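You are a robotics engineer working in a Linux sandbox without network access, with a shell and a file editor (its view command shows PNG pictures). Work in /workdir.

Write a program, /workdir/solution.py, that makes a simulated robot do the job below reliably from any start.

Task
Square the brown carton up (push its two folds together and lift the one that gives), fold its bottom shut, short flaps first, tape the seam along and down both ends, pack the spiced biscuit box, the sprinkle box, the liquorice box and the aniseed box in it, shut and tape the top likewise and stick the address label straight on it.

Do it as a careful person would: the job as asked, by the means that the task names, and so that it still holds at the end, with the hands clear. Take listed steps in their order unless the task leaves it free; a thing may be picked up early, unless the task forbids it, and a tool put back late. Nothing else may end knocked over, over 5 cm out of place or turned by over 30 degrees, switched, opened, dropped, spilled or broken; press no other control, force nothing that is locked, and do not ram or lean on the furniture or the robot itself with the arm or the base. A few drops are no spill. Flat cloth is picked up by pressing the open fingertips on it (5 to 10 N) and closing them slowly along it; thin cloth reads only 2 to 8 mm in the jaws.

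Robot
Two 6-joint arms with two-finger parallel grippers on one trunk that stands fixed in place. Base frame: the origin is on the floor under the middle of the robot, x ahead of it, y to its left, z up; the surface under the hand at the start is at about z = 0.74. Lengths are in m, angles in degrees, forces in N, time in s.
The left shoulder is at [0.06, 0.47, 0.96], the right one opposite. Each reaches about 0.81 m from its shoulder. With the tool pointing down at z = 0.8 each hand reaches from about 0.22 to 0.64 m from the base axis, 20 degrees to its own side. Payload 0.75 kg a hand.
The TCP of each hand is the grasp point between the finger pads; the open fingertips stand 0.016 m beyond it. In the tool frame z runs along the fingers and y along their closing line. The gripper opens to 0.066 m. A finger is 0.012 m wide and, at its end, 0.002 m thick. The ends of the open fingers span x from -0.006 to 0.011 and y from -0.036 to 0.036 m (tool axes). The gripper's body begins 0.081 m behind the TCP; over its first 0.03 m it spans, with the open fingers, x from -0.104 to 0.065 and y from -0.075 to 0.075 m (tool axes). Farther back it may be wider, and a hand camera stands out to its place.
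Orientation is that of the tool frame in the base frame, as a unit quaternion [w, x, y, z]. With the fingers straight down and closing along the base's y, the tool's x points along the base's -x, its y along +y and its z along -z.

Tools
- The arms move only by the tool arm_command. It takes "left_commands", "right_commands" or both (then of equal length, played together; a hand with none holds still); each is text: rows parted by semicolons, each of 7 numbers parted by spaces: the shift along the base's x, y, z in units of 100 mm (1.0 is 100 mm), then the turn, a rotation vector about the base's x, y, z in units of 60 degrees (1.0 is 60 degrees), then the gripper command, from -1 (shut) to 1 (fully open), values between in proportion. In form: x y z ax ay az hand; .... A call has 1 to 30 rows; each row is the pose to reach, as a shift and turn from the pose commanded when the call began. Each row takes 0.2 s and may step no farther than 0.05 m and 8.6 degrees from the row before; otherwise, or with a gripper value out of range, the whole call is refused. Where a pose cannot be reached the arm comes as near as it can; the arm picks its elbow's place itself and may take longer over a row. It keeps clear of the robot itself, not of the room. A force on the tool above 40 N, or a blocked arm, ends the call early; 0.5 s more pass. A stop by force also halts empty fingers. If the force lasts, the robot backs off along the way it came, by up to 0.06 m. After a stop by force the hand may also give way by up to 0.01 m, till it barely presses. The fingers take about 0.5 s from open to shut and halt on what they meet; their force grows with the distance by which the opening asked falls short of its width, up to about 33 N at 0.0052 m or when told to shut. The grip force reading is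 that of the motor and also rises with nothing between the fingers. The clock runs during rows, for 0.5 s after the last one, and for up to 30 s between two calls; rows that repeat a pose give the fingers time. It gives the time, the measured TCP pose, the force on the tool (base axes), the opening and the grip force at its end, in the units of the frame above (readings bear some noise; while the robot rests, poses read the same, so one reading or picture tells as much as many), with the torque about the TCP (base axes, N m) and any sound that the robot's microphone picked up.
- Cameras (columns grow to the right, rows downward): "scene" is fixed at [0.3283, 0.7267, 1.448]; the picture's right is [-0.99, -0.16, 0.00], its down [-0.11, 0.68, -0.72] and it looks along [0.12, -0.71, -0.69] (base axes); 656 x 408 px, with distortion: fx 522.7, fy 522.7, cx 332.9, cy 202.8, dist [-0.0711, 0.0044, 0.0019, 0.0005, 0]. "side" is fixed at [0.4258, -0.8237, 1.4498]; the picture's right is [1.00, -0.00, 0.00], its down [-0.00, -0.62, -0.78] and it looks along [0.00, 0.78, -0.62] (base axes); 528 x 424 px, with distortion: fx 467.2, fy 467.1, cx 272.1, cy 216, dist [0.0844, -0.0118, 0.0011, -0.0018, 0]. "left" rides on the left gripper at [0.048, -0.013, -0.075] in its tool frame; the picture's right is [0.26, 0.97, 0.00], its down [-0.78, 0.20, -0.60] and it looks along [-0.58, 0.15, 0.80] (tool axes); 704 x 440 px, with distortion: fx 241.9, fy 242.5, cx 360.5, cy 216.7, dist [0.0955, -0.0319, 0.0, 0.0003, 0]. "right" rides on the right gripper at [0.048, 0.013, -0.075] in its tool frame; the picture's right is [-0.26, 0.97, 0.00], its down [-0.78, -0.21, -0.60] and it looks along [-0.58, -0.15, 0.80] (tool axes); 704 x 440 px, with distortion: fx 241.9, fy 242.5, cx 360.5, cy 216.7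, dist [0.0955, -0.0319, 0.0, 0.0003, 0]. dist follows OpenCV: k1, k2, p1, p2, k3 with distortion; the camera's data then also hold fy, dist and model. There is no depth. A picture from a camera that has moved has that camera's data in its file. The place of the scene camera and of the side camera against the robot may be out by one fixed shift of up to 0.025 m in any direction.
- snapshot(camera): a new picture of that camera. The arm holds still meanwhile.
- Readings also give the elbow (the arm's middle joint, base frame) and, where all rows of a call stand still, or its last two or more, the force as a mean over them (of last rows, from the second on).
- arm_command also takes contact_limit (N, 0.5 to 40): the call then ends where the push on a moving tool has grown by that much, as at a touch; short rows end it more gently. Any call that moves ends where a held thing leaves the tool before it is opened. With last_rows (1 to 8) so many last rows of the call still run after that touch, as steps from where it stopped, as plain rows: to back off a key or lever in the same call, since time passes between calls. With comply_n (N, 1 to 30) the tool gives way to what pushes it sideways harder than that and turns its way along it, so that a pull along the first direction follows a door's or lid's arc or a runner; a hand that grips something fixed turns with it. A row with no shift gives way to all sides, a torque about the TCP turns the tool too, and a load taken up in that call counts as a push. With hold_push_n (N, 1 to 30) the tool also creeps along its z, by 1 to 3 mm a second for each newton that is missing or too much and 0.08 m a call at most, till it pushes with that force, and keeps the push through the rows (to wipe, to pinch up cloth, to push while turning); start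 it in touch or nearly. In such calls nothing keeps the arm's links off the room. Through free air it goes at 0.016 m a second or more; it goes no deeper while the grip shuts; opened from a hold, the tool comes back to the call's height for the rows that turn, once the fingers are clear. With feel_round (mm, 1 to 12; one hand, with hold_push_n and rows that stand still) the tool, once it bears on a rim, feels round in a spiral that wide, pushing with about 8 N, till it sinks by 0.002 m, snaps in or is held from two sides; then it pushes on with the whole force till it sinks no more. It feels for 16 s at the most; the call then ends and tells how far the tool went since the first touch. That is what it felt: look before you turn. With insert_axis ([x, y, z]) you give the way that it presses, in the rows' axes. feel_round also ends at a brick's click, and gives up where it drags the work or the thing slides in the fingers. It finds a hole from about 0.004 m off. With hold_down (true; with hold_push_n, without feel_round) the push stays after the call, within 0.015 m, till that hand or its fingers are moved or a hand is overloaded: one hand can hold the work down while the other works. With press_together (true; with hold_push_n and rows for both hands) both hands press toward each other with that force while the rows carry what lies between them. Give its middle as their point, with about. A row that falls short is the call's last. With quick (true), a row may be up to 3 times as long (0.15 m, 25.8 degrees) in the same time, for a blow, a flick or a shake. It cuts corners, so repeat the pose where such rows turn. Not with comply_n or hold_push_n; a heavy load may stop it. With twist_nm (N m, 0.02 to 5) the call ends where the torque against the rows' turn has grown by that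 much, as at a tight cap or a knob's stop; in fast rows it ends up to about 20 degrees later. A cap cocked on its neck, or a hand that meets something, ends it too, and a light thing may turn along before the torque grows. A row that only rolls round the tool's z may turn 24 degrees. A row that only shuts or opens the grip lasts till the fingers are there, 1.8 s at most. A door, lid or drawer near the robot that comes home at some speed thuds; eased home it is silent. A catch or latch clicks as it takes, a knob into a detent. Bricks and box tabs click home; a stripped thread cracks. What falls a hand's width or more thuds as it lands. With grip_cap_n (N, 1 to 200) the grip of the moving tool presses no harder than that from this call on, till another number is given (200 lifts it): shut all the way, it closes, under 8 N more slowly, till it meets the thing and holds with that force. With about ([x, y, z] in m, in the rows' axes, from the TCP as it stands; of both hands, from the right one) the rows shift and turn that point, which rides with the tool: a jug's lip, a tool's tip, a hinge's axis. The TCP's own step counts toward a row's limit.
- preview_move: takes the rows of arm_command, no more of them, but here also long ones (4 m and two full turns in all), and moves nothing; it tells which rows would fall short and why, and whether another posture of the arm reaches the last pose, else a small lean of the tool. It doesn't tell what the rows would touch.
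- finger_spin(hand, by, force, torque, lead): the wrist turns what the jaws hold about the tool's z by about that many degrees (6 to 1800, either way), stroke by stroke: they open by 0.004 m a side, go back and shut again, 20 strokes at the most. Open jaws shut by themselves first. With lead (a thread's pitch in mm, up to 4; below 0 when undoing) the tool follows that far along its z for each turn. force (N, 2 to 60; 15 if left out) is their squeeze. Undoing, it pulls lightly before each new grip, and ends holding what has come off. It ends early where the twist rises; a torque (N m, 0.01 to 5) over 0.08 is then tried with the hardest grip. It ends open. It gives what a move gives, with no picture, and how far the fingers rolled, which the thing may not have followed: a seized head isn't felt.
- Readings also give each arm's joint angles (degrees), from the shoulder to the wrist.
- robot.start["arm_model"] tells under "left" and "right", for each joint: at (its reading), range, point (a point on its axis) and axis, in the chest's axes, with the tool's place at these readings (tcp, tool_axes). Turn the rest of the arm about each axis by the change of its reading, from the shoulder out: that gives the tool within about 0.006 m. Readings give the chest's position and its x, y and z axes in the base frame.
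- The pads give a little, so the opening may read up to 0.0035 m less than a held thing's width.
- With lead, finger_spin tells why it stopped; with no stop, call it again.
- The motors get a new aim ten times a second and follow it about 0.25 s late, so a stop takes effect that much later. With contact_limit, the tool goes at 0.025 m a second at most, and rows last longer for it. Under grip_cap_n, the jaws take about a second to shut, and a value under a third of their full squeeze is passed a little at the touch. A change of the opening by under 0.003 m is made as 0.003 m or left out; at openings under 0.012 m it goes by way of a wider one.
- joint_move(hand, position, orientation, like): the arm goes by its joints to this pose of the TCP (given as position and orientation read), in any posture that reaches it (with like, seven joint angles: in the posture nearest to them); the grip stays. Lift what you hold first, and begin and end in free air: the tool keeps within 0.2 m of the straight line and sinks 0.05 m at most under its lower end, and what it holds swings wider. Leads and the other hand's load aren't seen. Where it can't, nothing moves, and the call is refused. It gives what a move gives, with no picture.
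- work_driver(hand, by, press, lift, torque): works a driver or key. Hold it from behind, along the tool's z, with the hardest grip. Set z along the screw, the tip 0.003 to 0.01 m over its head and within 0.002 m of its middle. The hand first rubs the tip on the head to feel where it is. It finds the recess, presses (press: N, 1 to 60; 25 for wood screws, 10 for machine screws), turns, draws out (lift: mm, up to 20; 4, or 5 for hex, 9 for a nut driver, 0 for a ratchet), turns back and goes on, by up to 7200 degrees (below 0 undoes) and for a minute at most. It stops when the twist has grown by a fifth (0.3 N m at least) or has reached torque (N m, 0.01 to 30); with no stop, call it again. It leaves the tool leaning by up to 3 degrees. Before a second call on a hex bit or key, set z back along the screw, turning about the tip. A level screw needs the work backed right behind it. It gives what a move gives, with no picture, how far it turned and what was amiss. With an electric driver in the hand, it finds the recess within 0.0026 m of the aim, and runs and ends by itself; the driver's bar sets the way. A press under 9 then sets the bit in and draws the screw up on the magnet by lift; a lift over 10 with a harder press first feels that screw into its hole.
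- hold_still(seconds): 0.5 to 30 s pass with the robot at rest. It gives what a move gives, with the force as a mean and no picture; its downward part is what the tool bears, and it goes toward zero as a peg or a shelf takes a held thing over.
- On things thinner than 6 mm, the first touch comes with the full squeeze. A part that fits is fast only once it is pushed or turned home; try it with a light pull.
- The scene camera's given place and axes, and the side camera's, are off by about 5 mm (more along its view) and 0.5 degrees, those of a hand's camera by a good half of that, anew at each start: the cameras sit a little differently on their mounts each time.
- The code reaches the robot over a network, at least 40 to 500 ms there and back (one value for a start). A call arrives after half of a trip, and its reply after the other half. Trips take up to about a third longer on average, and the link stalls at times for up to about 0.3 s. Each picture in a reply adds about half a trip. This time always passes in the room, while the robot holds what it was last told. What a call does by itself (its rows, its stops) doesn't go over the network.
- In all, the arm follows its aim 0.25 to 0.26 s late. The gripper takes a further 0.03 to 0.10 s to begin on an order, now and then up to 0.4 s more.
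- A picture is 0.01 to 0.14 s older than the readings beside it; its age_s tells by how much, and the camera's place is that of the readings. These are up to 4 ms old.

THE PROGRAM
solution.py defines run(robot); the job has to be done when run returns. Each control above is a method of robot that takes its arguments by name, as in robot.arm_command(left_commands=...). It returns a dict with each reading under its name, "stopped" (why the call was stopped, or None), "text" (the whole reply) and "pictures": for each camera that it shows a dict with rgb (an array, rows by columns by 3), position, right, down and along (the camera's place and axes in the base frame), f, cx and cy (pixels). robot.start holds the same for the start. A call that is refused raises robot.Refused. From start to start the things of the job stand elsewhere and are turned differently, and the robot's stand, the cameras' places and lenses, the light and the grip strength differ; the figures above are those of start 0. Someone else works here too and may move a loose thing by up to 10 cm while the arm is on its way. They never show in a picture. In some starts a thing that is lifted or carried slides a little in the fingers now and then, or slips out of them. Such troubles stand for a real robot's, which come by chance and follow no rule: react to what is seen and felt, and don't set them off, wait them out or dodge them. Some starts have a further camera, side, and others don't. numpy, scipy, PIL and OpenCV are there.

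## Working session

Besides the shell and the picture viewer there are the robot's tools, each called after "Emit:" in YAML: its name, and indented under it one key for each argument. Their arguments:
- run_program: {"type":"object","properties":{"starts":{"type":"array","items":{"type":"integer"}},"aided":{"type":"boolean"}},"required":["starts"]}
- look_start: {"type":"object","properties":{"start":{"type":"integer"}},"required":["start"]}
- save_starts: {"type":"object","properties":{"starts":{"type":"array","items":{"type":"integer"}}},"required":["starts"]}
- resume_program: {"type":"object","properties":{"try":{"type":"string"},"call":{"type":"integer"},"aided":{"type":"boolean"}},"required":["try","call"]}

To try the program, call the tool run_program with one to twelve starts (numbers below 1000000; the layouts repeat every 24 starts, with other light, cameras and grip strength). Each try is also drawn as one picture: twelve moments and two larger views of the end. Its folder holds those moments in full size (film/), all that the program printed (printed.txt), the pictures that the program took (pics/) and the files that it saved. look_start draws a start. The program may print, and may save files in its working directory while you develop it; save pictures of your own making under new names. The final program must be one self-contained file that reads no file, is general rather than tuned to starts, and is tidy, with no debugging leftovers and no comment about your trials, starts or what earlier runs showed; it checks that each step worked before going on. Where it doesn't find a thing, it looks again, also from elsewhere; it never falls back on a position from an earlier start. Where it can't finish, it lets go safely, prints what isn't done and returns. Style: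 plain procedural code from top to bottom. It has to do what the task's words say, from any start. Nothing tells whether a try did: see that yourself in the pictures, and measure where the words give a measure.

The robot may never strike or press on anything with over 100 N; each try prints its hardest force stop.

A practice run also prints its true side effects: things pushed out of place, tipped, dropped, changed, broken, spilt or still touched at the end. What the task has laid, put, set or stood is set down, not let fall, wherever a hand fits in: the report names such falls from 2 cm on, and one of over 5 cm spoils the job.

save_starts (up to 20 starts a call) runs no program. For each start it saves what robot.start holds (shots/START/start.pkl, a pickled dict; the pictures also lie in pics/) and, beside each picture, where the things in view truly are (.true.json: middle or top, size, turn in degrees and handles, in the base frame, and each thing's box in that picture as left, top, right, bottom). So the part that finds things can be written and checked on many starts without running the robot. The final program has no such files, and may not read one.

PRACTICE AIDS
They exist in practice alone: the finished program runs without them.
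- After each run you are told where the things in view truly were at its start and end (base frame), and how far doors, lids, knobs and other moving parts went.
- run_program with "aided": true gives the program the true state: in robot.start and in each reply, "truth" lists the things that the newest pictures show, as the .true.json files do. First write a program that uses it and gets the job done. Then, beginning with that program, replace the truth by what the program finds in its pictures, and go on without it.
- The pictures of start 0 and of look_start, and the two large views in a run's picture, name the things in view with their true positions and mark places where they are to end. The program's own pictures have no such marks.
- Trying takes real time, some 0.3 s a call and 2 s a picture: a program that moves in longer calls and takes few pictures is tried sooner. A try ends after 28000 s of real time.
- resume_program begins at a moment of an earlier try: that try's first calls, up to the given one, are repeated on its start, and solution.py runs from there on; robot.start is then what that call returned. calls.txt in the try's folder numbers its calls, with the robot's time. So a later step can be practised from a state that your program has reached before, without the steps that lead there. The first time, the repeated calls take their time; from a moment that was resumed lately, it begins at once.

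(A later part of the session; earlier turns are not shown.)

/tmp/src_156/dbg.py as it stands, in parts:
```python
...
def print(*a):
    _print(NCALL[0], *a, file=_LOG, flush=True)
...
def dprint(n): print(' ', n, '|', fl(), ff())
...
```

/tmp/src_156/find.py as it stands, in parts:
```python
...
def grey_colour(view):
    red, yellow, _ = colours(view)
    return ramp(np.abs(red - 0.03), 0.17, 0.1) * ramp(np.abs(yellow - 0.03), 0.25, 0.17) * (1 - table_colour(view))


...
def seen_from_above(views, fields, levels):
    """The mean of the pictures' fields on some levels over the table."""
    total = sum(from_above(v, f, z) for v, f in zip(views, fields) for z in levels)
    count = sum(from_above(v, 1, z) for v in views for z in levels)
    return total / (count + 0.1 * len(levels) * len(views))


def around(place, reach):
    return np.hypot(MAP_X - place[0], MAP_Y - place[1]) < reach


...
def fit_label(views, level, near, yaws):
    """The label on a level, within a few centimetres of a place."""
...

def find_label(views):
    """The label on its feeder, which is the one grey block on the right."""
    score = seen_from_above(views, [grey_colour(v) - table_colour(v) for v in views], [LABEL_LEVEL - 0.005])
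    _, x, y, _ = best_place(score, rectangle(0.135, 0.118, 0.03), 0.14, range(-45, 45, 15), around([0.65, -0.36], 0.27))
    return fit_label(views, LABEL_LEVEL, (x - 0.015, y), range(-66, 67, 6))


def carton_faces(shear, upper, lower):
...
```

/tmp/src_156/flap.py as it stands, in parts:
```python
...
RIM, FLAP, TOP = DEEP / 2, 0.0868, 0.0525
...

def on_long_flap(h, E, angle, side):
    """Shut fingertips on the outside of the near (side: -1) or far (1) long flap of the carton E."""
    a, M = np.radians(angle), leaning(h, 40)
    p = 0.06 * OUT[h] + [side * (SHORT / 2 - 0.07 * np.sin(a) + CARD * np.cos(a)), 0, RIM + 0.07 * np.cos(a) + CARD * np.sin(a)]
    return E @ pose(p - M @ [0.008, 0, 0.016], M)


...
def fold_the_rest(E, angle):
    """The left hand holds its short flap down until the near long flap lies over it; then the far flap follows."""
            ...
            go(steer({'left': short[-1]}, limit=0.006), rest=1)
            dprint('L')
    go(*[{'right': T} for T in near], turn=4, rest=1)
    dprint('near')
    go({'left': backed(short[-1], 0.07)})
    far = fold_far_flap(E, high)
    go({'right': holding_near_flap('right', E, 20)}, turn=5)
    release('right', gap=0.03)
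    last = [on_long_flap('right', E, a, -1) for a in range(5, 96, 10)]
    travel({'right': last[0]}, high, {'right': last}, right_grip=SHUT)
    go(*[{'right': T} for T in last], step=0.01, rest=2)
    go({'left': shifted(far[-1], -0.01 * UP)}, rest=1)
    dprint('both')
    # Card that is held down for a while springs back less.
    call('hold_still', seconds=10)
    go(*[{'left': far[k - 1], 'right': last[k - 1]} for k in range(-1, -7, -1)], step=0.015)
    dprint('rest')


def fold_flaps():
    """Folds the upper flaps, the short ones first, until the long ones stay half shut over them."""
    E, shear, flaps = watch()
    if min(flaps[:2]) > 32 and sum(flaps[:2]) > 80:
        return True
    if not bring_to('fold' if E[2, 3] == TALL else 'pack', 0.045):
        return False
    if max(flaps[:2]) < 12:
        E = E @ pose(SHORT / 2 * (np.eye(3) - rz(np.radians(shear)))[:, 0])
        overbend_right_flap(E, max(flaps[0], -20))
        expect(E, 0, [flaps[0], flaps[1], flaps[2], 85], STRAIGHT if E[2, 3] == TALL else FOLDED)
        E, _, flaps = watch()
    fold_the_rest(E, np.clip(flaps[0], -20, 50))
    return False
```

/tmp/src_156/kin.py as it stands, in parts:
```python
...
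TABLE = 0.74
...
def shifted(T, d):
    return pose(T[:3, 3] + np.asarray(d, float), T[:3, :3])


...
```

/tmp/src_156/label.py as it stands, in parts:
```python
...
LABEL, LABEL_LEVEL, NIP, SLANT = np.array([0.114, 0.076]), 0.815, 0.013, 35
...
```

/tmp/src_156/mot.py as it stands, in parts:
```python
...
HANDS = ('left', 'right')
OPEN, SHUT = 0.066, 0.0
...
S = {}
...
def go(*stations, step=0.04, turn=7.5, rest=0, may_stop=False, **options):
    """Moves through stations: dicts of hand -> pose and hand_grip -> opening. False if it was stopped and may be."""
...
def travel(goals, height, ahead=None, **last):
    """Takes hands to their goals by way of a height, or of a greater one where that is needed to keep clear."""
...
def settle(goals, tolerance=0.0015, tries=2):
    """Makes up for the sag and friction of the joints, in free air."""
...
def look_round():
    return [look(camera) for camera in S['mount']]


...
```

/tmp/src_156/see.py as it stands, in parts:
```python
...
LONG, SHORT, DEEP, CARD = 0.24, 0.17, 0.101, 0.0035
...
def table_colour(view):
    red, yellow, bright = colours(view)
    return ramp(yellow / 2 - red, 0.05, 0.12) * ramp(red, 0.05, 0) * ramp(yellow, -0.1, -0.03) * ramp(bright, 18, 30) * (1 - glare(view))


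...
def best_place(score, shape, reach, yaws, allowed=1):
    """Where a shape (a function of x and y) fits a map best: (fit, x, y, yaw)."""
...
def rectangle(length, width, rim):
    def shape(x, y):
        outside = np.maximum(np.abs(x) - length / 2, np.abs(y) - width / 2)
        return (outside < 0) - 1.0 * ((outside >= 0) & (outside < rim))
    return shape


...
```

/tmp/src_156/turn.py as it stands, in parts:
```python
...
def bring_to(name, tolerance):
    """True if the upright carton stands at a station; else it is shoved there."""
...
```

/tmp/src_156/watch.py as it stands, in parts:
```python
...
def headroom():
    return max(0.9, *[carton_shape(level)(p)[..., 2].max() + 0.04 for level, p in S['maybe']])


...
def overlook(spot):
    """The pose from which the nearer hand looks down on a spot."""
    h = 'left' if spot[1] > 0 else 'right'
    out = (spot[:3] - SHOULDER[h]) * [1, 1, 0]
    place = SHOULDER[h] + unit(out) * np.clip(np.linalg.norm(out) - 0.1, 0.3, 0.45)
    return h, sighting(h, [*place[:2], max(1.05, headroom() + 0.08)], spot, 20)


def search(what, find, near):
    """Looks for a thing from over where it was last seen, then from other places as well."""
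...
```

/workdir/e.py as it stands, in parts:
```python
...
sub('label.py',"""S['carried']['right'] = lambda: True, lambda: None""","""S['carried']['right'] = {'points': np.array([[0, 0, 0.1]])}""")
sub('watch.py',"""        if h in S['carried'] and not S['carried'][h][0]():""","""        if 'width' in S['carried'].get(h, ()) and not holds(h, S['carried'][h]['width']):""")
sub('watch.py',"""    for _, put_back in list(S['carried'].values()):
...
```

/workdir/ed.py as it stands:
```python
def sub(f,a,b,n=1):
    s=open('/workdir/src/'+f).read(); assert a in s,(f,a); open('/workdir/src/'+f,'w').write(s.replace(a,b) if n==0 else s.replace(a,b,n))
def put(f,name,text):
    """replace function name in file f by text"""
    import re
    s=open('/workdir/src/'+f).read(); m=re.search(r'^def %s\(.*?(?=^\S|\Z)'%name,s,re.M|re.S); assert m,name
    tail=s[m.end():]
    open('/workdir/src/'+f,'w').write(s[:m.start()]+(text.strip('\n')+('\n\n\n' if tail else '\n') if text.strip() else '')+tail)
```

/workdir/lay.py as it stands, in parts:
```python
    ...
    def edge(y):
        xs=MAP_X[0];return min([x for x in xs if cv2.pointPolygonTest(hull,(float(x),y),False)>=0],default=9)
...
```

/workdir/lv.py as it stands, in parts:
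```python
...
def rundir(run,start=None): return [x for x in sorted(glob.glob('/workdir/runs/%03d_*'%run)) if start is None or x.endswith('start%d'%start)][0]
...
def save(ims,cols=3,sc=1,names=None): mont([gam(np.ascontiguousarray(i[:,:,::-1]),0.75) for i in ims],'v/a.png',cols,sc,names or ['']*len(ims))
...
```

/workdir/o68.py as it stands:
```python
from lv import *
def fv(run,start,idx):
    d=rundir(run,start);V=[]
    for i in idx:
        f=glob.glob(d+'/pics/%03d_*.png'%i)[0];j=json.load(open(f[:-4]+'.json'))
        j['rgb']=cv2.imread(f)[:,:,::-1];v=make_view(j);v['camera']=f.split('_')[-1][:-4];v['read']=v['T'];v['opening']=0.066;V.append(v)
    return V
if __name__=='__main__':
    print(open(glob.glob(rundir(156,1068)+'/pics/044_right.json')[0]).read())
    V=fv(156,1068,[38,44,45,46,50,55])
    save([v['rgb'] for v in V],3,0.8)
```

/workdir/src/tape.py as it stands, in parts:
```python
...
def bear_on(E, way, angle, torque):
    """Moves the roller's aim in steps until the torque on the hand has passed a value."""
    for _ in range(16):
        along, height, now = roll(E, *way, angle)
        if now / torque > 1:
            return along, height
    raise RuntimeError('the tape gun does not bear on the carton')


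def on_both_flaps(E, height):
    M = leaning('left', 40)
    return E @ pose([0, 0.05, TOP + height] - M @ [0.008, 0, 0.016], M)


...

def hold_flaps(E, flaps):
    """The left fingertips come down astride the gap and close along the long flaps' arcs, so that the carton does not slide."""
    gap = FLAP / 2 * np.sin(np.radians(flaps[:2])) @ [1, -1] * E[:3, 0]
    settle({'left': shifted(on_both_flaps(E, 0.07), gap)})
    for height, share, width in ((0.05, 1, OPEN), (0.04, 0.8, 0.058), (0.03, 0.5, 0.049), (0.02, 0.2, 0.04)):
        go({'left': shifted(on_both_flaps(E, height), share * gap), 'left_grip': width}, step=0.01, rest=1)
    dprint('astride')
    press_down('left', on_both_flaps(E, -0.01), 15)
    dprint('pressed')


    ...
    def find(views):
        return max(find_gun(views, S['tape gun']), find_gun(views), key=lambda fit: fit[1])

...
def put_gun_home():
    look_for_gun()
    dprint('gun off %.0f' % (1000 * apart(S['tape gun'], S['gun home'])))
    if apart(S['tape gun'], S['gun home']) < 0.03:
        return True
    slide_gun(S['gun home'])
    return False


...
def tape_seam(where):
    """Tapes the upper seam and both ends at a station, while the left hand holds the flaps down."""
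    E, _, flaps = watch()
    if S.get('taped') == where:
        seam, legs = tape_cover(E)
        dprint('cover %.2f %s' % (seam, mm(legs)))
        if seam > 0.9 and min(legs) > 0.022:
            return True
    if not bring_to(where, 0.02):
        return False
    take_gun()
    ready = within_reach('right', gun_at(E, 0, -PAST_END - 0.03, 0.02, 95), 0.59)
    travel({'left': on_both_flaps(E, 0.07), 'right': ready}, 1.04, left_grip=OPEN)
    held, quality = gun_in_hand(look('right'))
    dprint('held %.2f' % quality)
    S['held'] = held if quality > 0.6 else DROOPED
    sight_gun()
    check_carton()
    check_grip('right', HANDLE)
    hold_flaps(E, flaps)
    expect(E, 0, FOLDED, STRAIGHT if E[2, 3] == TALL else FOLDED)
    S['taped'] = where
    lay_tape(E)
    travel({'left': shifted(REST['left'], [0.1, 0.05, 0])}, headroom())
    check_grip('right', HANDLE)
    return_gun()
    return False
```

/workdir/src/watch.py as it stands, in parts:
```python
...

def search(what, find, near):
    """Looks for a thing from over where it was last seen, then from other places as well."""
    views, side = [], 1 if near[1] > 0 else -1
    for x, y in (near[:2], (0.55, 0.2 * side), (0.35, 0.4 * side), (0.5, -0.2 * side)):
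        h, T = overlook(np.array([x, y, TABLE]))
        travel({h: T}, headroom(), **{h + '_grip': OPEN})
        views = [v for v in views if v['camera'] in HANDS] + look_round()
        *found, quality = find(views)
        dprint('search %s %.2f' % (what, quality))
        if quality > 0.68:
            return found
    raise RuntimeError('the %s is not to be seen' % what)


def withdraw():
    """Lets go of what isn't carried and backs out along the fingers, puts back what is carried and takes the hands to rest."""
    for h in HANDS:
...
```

View /workdir/v/a.png

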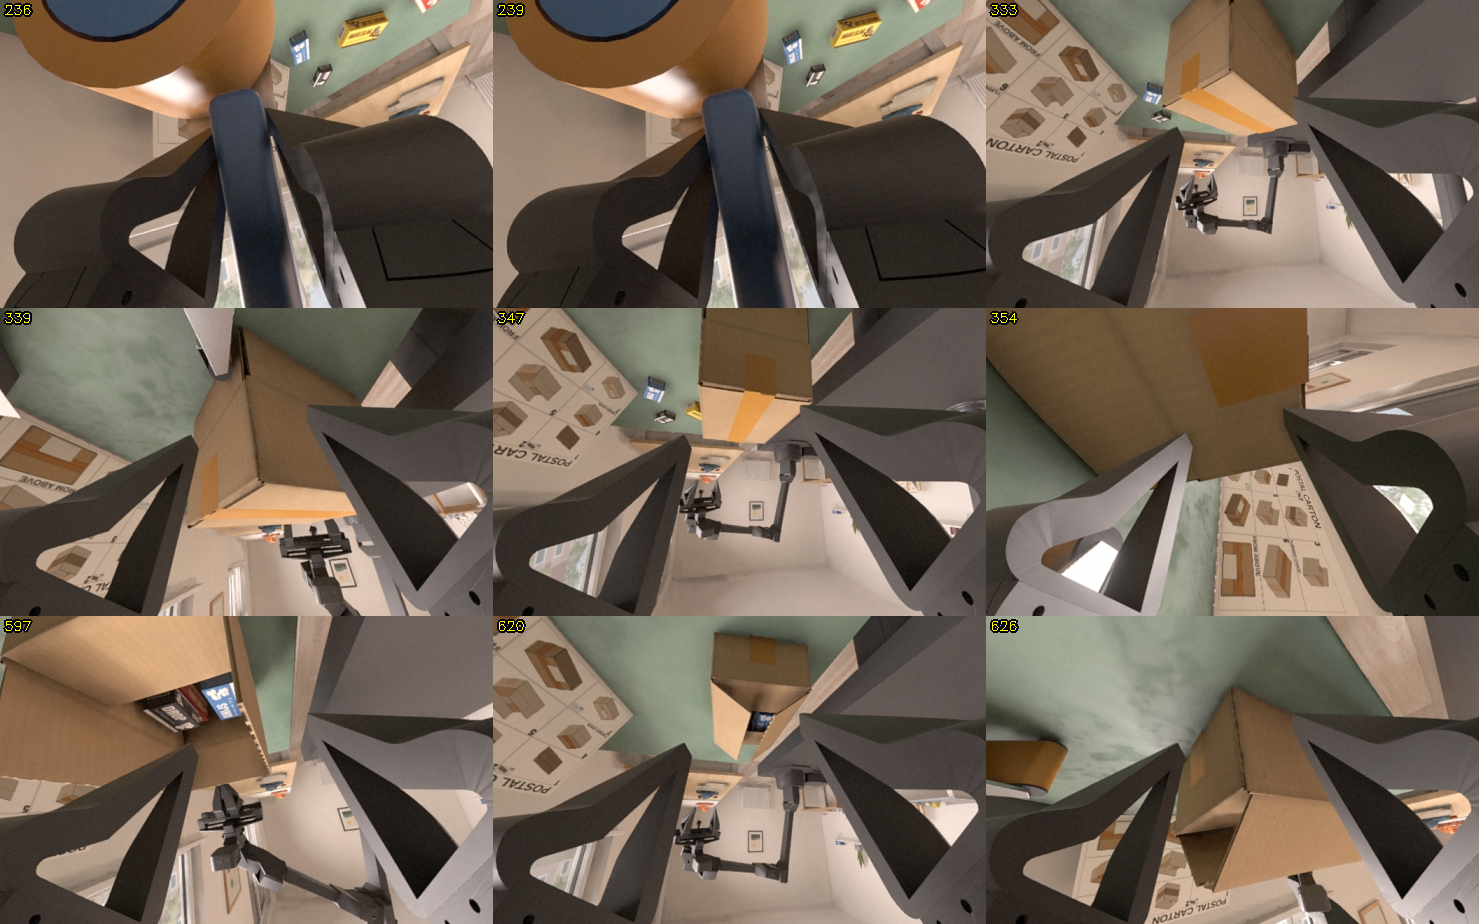

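```bash
cd /workdir; d=runs/156_start1073; cat $d/printed.txt | uniq -c; python3 - <<'E'
from o68 import *
d=rundir(156,1073)
fs=sorted(glob.glob(d+'/pics/*_scene.png'),key=lambda f:int(os.path.basename(f).split('_')[0]))
idx=[int(os.path.basename(f).split('_')[0]) for f in fs];print(idx)
sel=idx[-48::2]
V=fv(156,1073,sel)
save([v['rgb'][20:300,120:520] for v in V],6,0.75,[str(i) for i in sel])
E
sed -n '/def shove/,/def bring_to/p' src/turn.py
```

```text
      2 Trouble: the carton did not open
      2 Trouble: the carton cannot be made out
      3 Trouble: the carton is not where it was
      1 Not done: tape the bottom
      1 Not done: turn the carton over
      1 Not done: pack the spiced biscuit box
      1 Not done: pack the sprinkle box
      1 Not done: pack the liquorice box
      1 Not done: pack the aniseed box
      1 Not done: fold the top shut
      1 Not done: tape the top
      1 Not done: put the tape gun back
      1 Not done: stick the label on
[0, 2, 37, 41, 47, 71, 76, 94, 99, 117, 122, 135, 143, 173, 180, 261, 268, 309, 314, 319, 327, 332, 338, 353, 358, 363, 393, 398, 406, 411, 416, 450, 457, 465, 470, 475, 506, 511, 522, 527, 538, 543, 549, 560, 565, 571, 582, 587, 594, 605, 610, 618, 623, 628, 641, 767, 772, 780, 785, 791, 799, 807, 812, 817, 830, 949, 954, 962, 967, 973, 981, 989, 994, 999, 1012, 1137, 1142, 1150, 1155, 1161, 1169, 1177, 1182, 1187, 1201, 1324, 1329, 1337, 1342, 1348, 1356, 1364, 1369, 1374, 1387, 1516, 1521, 1529, 1534, 1540, 1548, 1556, 1561, 1566, 1579, 1700, 1705, 1713, 1718, 1724]
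def shove(E, goal):
    """Slides the carton from E toward a goal, as far as the hands reach with one hold of it."""
    for share, far in itertools.product((1, 0.7, 0.4), (*HANDS, None)):
        end = between(E, goal, share)
        way = [around_carton(between(E, end, s), -0.003, far) for s in np.linspace(0, 1, 7)]
        before = around_carton(E, 0.05, far)
        if all(postures(h, s[h]) for h in HANDS for s in (before, *way)):
            break
    travel(before, E[2, 3] + 0.15, {h: [s[h] for s in way] for h in HANDS}, left_grip=OPEN, right_grip=OPEN)
    settle(before, 0.003)
    check_carton()
    expect(end, S['maybe'][0][1][3], *S['maybe'][0][1][4:].reshape(2, 4))
    go(around_carton(E, 0.015, far), dict(way[0], step=0.007), rest=1)
    dprint('caged %s %.1f' % (far, share))
    go(*way[1:], step=0.015, turn=6, rest=2)
    dprint('shoved')
    go(dict(around_carton(end, 0.015, far), step=0.007), around_carton(end, 0.05, far))


def pinching(F, tilt, gap):
    """Both hands with open fingertips end-on at the end walls of a carton, on the y axis of F."""
    goals, t = {}, np.radians(tilt)
    for h in HANDS:
        M = frame(-OUT[h] * np.cos(t) - UP * np.sin(t), x=-UP)
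        goals[h] = F @ pose(OUT[h] * (END + gap) - M @ [0, 0, 0.016], M)
    return goals


def rolled(place, angle, lift=0.0):
    """The carton over a place on the table, rolled by an angle from standing on its bottom."""
    M = ry(np.radians(angle))
    corners = np.array([(x, 0, z) for x in (-SIDE, SIDE) for z in (-TOP, RIM + FLAP)]) @ M.T
    return place @ pose([-corners[:, 0].mean(), 0, lift - corners[:, 2].min()], M)


def quarter_roll(start, end, first, last, point, outcome):
    """Pinches the carton at a point of its end walls and rolls it from one angle and place to another."""
    way = []
    for s in np.linspace(0, 1, 13):
        angle = first + (last - first) * np.clip(1.2 * s - 0.1, 0, 1)
        C = rolled(between(start, end, s), angle, np.interp(s, [0, 0.1, 0.85, 1], [0, 0.03, 0.03, -0.002]))
        way.append((C @ pose(point, ry(np.radians(-last))), np.interp(s, [0.5, 1], [0, 15])))
    stations = [pinching(*w, gap) for w, gap in zip(way, [-0.018] * 10 + [-0.016, -0.014, -0.013])]
    travel(pinching(*way[0], 0.03), 1.0, {h: [s[h] for s in stations] for h in HANDS}, left_grip=0.056, right_grip=0.056)
    settle(pinching(*way[0], 0.03), 0.003)
    check_carton()
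    expect(*outcome)
    go(pinching(*way[0], 0.01), dict(stations[0], step=0.007), rest=1)
    dprint('pinched')
    go(*stations[1:], step=0.015, turn=6, rest=2)
    dprint('carried')
    go(dict(pinching(way[-1][0], 20, 0.008), step=0.007), pinching(way[-1][0], 25, 0.035))


def bring_to(name, tolerance):
```

View /workdir/v/a.png

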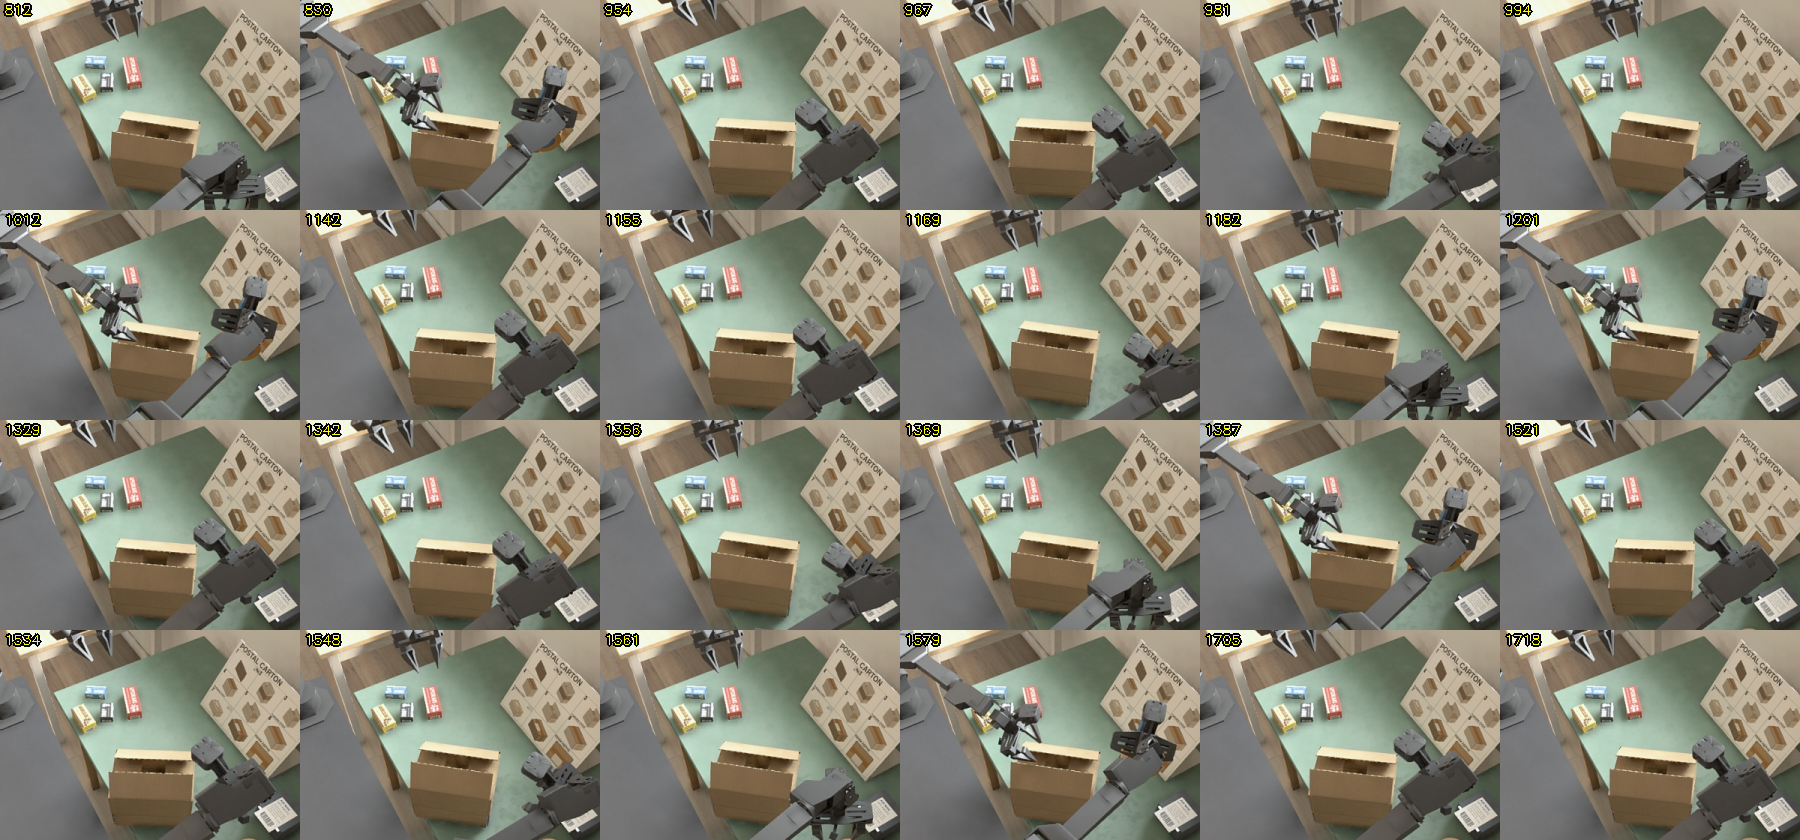

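```bash
cd /workdir; python3 - <<'E'
from o68 import *
d=rundir(156,1073)
fs=sorted(glob.glob(d+'/pics/*.png'),key=lambda f:int(os.path.basename(f).split('_')[0]))
L=[(int(os.path.basename(f).split('_')[0]),f.split('_')[-1][:-4]) for f in fs]
print([x for x in L if 400<x[0]<790 and x[1] in('left','right')])
sel=[i for i,c in L if c in('left','right') and (446<i<477 or 636<i<778)]
V=fv(156,1073,sel)
save([v['rgb'] for v in V],4,0.62,['%d %s'%(i,v['camera']) for i,v in zip(sel,V)])
E
```

```text
[(404, 'left'), (405, 'right'), (409, 'left'), (410, 'right'), (414, 'left'), (415, 'right'), (448, 'left'), (449, 'right'), (455, 'left'), (456, 'right'), (463, 'left'), (464, 'right'), (468, 'left'), (469, 'right'), (473, 'left'), (474, 'right'), (504, 'left'), (505, 'right'), (509, 'left'), (510, 'right'), (520, 'left'), (521, 'right'), (525, 'left'), (526, 'right'), (536, 'left'), (537, 'right'), (541, 'left'), (542, 'right'), (547, 'left'), (548, 'right'), (558, 'left'), (559, 'right'), (563, 'left'), (564, 'right'), (569, 'left'), (570, 'right'), (580, 'left'), (581, 'right'), (585, 'left'), (586, 'right'), (592, 'left'), (593, 'right'), (603, 'left'), (604, 'right'), (608, 'left'), (609, 'right'), (616, 'left'), (617, 'right'), (621, 'left'), (622, 'right'), (626, 'left'), (627, 'right'), (637, 'right'), (638, 'left'), (639, 'left'), (640, 'right'), (714, 'left'), (765, 'left'), (766, 'right'), (770, 'left'), (771, 'right'), (775, 'left'), (776, 'right'), (778, 'left'), (779, 'right'), (783, 'left'), (784, 'right'), (789, 'left')]
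```

View /workdir/v/a.png

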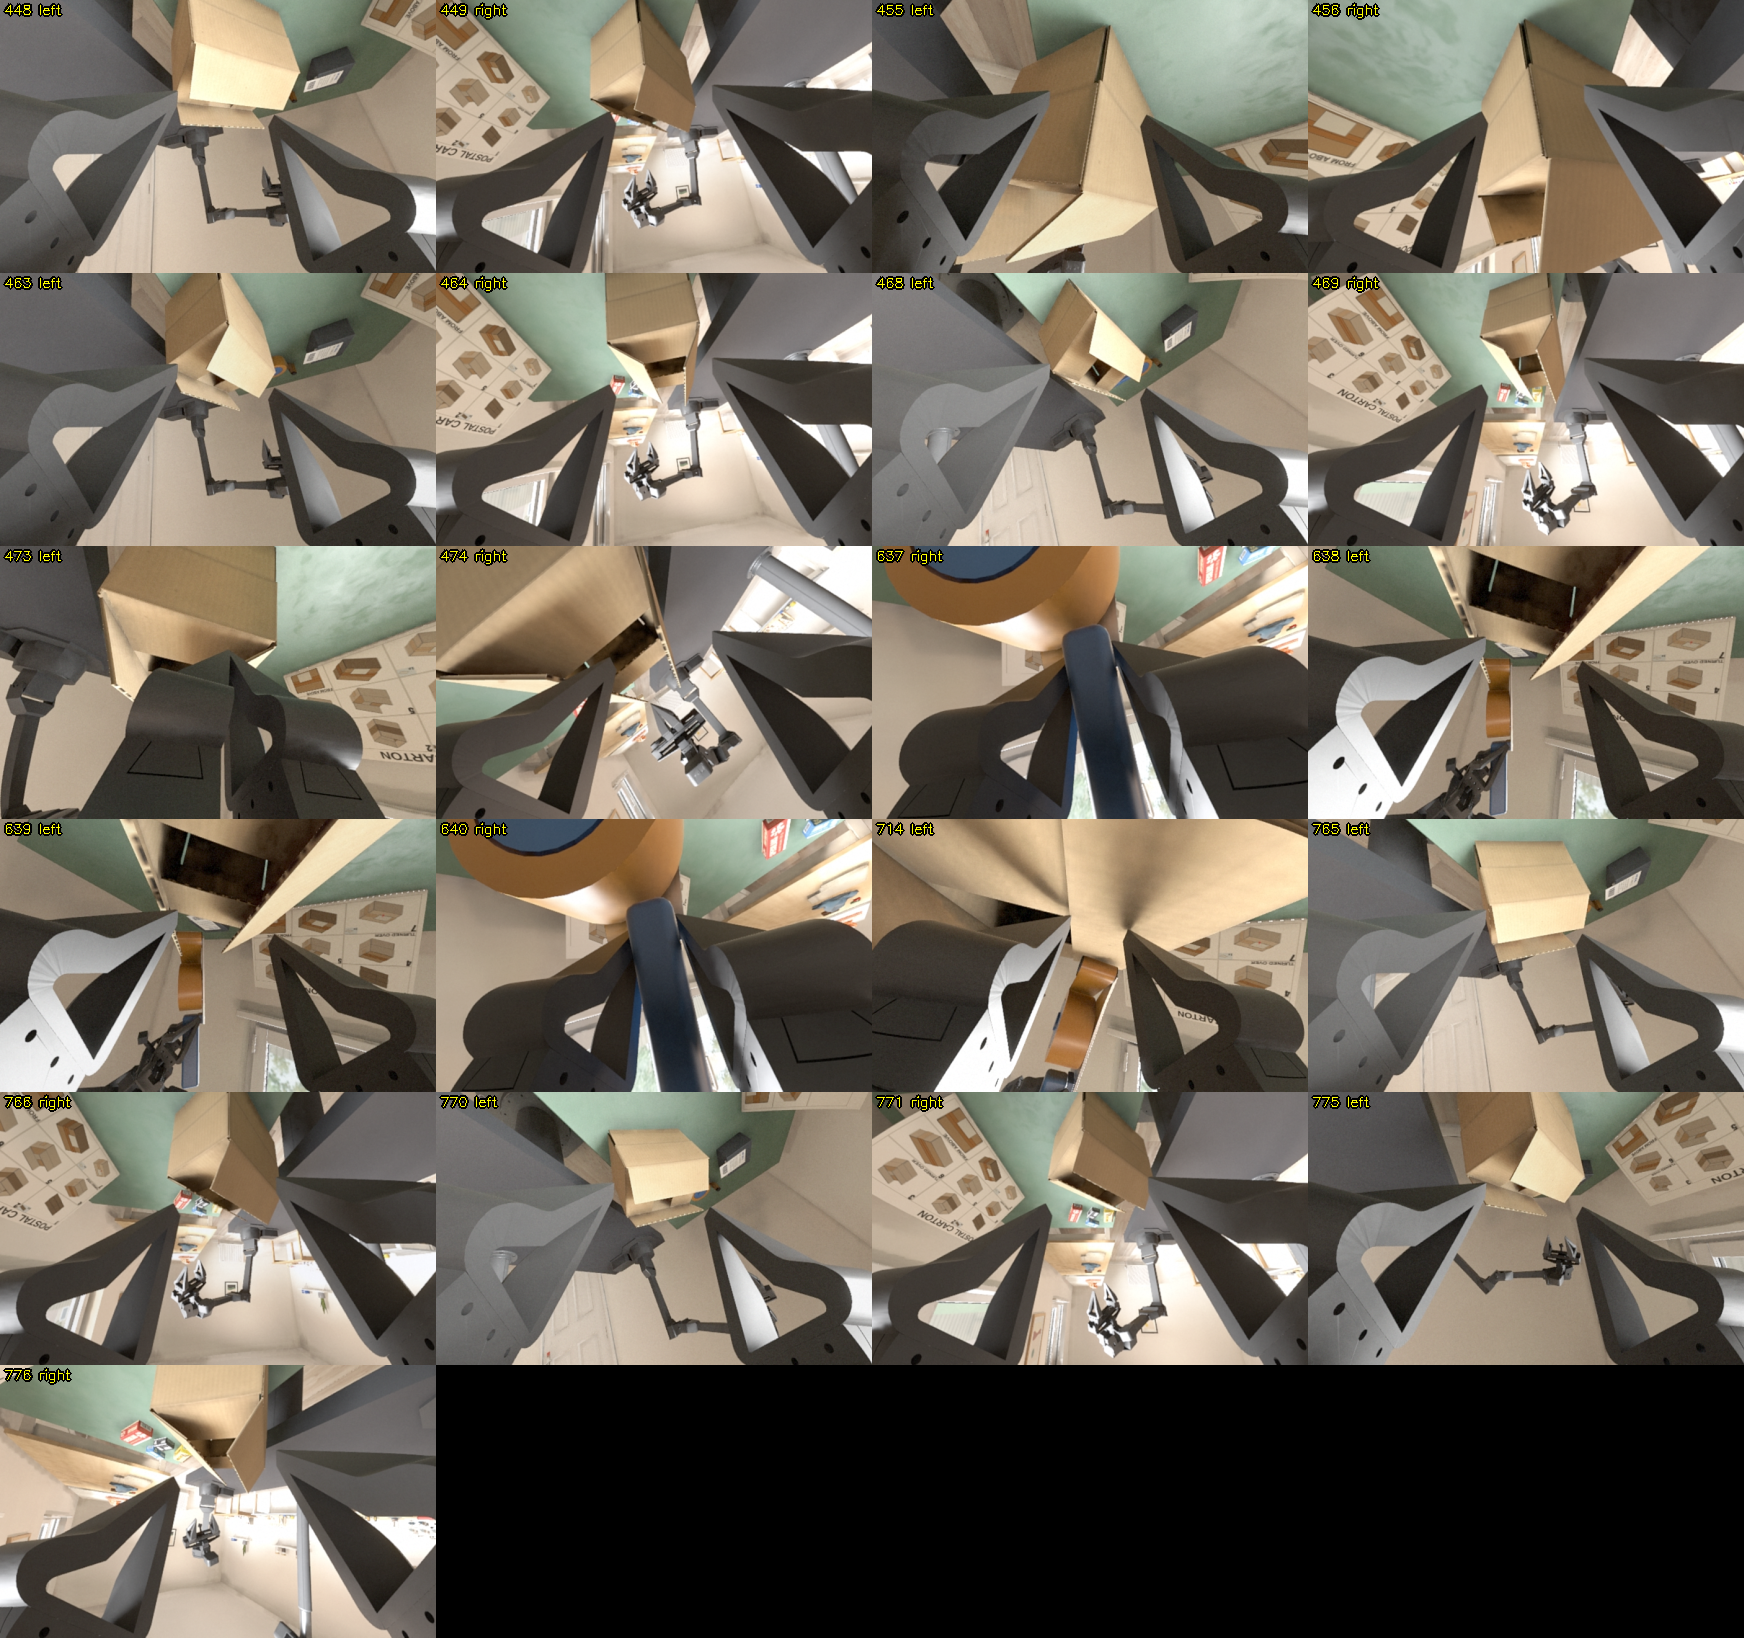

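```bash
cd /workdir; python3 - <<'E'
from ed import *
put('find.py','find_label','''def find_label(views):
    """The label on its feeder, which is the one grey block on the right. Only the right hand may have a free view of it."""
    score = seen_from_above(views, [grey_colour(v) - table_colour(v) for v in views], [LABEL_LEVEL - 0.005])
    _, x, y, _ = best_place(score, rectangle(0.135, 0.118, 0.03), 0.14, range(-45, 45, 15), around([0.65, -0.36], 0.27))
    close = [v for v in views if v['camera'] == 'right'][-1:]
    return max((fit_label(some, LABEL_LEVEL, (x - 0.015, y), range(-66, 67, 6)) for some in (views, close)), key=lambda fit: fit[1])
''')
put('watch.py','search','''def search(what, find, near):
    """Looks for a thing from over where it was last seen, then from other places as well."""
    views, fits, side = [], [], 1 if near[1] > 0 else -1
    for x, y in (near[:2], (0.55, 0.2 * side), (0.35, 0.4 * side), (0.5, -0.2 * side)):
        h, T = overlook(np.array([x, y, TABLE]))
        travel({h: T}, headroom(), **{h + '_grip': OPEN})
        views = [v for v in views if v['camera'] in HANDS] + look_round()
        fits.append(find(views))
        dprint('search %s %.2f' % (what, fits[-1][-1]))
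        if fits[-1][-1] > 0.68:
            break
    *found, quality = max(fits, key=lambda fit: fit[-1])
    if quality < (0.52 if what == 'label' else 0.65):
        raise RuntimeError('the %s is not to be seen' % what)
    return found
''')
sub('flap.py','''def on_long_flap(h, E, angle, side):''','''def on_long_flap(h, E, angle, side, r=0.07):''')
sub('flap.py','''[side * (SHORT / 2 - 0.07 * np.sin(a) + CARD * np.cos(a)), 0, RIM + 0.07 * np.cos(a) + CARD * np.sin(a)]''','''[side * (SHORT / 2 - r * np.sin(a) + CARD * np.cos(a)), 0, RIM + r * np.cos(a) + CARD * np.sin(a)]''')
sub('flap.py','''    last = [on_long_flap('right', E, a, -1) for a in range(5, 96, 10)]
''','''    # A flap that has sprung back before is pressed farther from its edge.
    last = [on_long_flap('right', E, a, -1, 0.056 if angle > 15 else 0.07) for a in range(5, 96, 10)]
''')
sub('flap.py','''def fold_flaps():''','''def fold_flaps(again=False):''')
sub('flap.py','''sum(flaps[:2]) > 80:''','''sum(flaps[:2]) > 80 and not again:''')
sub('flap.py','''    fold_the_rest(E, np.clip(flaps[0], -20, 50))
''','''    fold_the_rest(E, np.clip(flaps[0], -20, 50))
    S['just folded'] = True
''')
sub('tape.py','''            return True
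    if not bring_to(where, 0.02):''','''            return True
        if min(flaps[:2]) < 45 and not S['just folded']:
            return fold_flaps(again=True)
    if not bring_to(where, 0.02):''')
sub('tape.py','''    S['taped'] = where
''','''    S['taped'], S['just folded'] = where, False
''')
sub('tape.py','''    travel({'left': on_both_flaps(E, 0.07), 'right': ready}''','''    travel({'left': on_both_flaps(E, over_flaps(flaps)), 'right': ready}''')
sub('tape.py','''def hold_flaps(E, flaps):''','''def over_flaps(flaps):
    return max(0.07, FLAP * np.cos(np.radians(min(flaps[:2]))) + 0.008)


def hold_flaps(E, flaps):''')
sub('tape.py','''    settle({'left': shifted(on_both_flaps(E, 0.07), gap)})
''','''    near, far = FLAP * np.cos(np.radians(flaps[:2]))
    if max(near, far) > 0.066 and abs(near - far) > 0.01:
        # The gap is as wide as the jaws: the higher flap is caught from outside and drawn in first.
        outward = np.sign(far - near) * E[:3, 0]
        settle({'left': shifted(on_both_flaps(E, over_flaps(flaps)), gap + 0.01 * outward)})
        go(*[{'left': shifted(on_both_flaps(E, (near + far) / 2 - 0.003), gap + x * outward)} for x in (0.01, -0.005)], step=0.006)
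    else:
        settle({'left': shifted(on_both_flaps(E, over_flaps(flaps)), gap)})
''')
sub('job.py','range(16)','range(20)')
E
python3 build.py stop=8 | tail -2; grep -h "flaps\|watch" runs/15[345]_*/log.txt | head -20; cat src/devrun.py | head -60
```

```text
84   watch q0.90 lying [283 -38] y-0 a5 [-4 12  3 -5] ERR -1 2 y0.5 | C[286 -36 742] y-90 t0 w2 L0 R-0~ F0~ B0~ F[ 6 -4  1][4 0 0]
104   watch q0.94 lying [361 42] y-0 a4 [ 2  0 -1  7] ERR -4 5 y0.3 | C[366 41 742] y-90 t0 w2 L0~ R-0~ F0~ B0~ F[ 1  0 -2][ 1  1 -3]
174   watch q0.87 lying [354 -71] y1 a80 [-2  0 -3 -1] ERR -4 -4 y0.2 | C[359 -63 742] y-89 t0 w79 L-0 R-0 F0~ B0 F[-6  3 -2][-5  1 -2]
187   watch q0.85 tall [340 -86] y18 a-14 [  6  -2   1 -14] ERR -7 -3 y1.0 | C[261 -87 876] y-72 t90 w75 L0 R-0 F0 B-0 F[ 1  0 -3][6 0 3]
212   watch q0.89 tall [356 -25] y-5 a-2 [ 1 -3 -6 87] ERR -6 -2 y0.6 | C[275 -9 876] y-95 t90 w88 L-1 R86 F1 B-3 F[-4  2 -2][-5  1 -3]
227   watch q0.83 tall [349 -100] y14 a-3 [ 2 -3  1 87] ERR -7 -3 y1.2 | C[272 -111 876] y-77 t90 w88 L0 R86 F-1 B-2 F[ 8 -3  2][-6  0 -3]
246   watch q0.86 tall [344 -102] y13 a-3 [ 0 -4  2 85] ERR -7 -1 y1.0 | C[266 -114 876] y-77 t90 w88 L0 R101 F1 B-3 F[-6  2 -4][ 1  0 -2]
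272   watch q0.91 tall [321 -96] y27 a-1 [54 53 82 84] ERR -6 -1 y0.6 | C[250 -131 876] y-63 t90 w89 L88 R88 F53 B53 F[ 2 -2 -2][-4  0 -2]
285   watch q0.93 tall [382 -102] y48 a-3 [53 54 77 85] ERR -7 -1 y0.9 | C[330 -161 876] y-42 t90 w89 L88 R88 F52 B53 F[-6  2 -3][-7  0 -3]
405   watch q0.92 tall [382 -92] y50 a-3 [54 52 74 80] ERR -7 -1 y1.0 | C[332 -152 876] y-40 t90 w89 L88 R88 F51 B53 F[-2  1 -2][-6  1 -4]
413   watch q0.92 tall [382 -91] y50 a-3 [54 53 75 82] ERR -7 -1 y0.8 | C[332 -152 876] y-40 t90 w89 L88 R88 F51 B53 F[-7  2 -3][7 0 2]
494   watch q0.91 tall [351 -64] y52 a-3 [55 52 76 76] ERR -8 -2 y1.0 | C[304 -126 876] y-38 t90 w89 L88 R88 F53 B53 F[-7  2 -2][-6  1 -2]
502   watch q0.90 tall [352 -64] y52 a-3 [55 53 75 70] ERR -7 -2 y0.6 | C[304 -126 876] y-38 t90 w89 L88 R88 F53 B53 F[-5  2 -2][7 1 1]
515   watch q0.91 tall [384 -104] y49 a-2 [53 52 74 64] ERR -6 -1 y1.2 | C[332 -163 876] y-42 t90 w89 L88 R88 F53 B53 F[-6  2 -3][-6  1 -2]
523   watch q0.91 tall [384 -104] y49 a-3 [53 52 74 68] ERR -6 -1 y1.3 | C[332 -163 876] y-42 t90 w89 L88 R88 F53 B53 F[-5  2 -2][4 0 1]
604   watch q0.92 tall [357 -72] y51 a-3 [55 53 75 70] ERR -7 -1 y1.6 | C[308 -134 876] y-40 t90 w89 L88 R88 F53 B53 F[-7  3 -3][-6  1 -3]
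612   watch q0.92 tall [358 -73] y50 a-3 [54 52 75 70] ERR -7 -2 y1.1 | C[308 -134 876] y-40 t90 w89 L88 R88 F53 B53 F[-6  2 -1][5 0 2]
625   watch q0.90 tall [385 -104] y48 a-2 [53 54 75 65] ERR -6 -0 y1.0 | C[332 -164 876] y-42 t90 w89 L88 R88 F53 B53 F[-6  2 -2][-6  0 -4]
633   watch q0.89 tall [385 -104] y49 a-2 [53 54 75 65] ERR -6 -0 y1.2 | C[332 -164 876] y-42 t90 w89 L88 R88 F53 B53 F[-6  3 -4][ 7 -1  2]
700   watch q0.91 tall [350 -73] y52 a-3 [54 52 75 68] ERR -9 -2 y1.8 | C[303 -135 876] y-39 t90 w89 L88 R88 F53 B53 F[-7  2 -2][-6  1 -3]


_carton_state = carton_state
def carton_state(views):
    q, state = _carton_state(views)
    s = ''
    if state:
        level, p = state
        s = '%s [%s] y%.0f a%.0f %s' % ({TABLE: 'lying', TALL: 'tall', SQUAT: 'squat'}[level], mm(p[:2]), p[2], p[3], p[4:8].round().astype(int))
        if 'brown carton' in TR:
            c = TR['brown carton']; walls = carton_shape(level)(p)[[0, 3]].mean(1)
            e = min((w - gauged(c['centre']) for w in walls), key=np.linalg.norm)
            s += ' ERR %s y%.1f' % (mm(e[:2]), (p[2] - c['yaw'] - yaw_of(S.get('gauge', np.eye(4)))) % 180 - 90)
        S['E'] = level_pose(*p[:3], level)
    dprint('watch q%.2f %s' % (q, s))
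    return q, state
_calibrate = calibrate
def calibrate(views, place, *a):
    r = _calibrate(views, place, *a)
    if 'brown carton' in TR:
        c = TR['brown carton']; T = level_pose(*c['centre'][:2], c['yaw'] + 90)
        S['gauge'] = r[0] @ inv(T); print('  gauge', mm((r[0] - T)[:2, 3]), '%.1f' % yaw_of(S['gauge']))
    return r
def run(robot):
    begin(robot)
    for t in robot.start.get('truth', []) or []: TR[t['name']] = dict(t, t=0)
    if RESUME is not None:
        old = pickle.loads(RESUME)
        S.update(old['S']); NCALL[0] = old['n']
        for k, v in old['TR'].items(): TR.setdefault(k, v)
        S.setdefault('gun home', S['tape gun'])
    try:
        for k, (what, *step) in enumerate(JOB):
            if k < S.get('step', 0): continue
            S.update(step=k, what=what, end='top' if k > 9 else 'bottom'); mark(str(k))
            if k >= STOP_AT: break
            print('== %d %s t=%.0f' % (k, what, S['read']['time']))
            if not persist(*step):
                print('NOT DONE', what); _print('NOT DONE', what)
                break
        else:
            _print('all done'); print('ALL DONE')
        persist(withdraw)
    except Exception:
        print(traceback.format_exc()); _print('crash')
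    keep()
```

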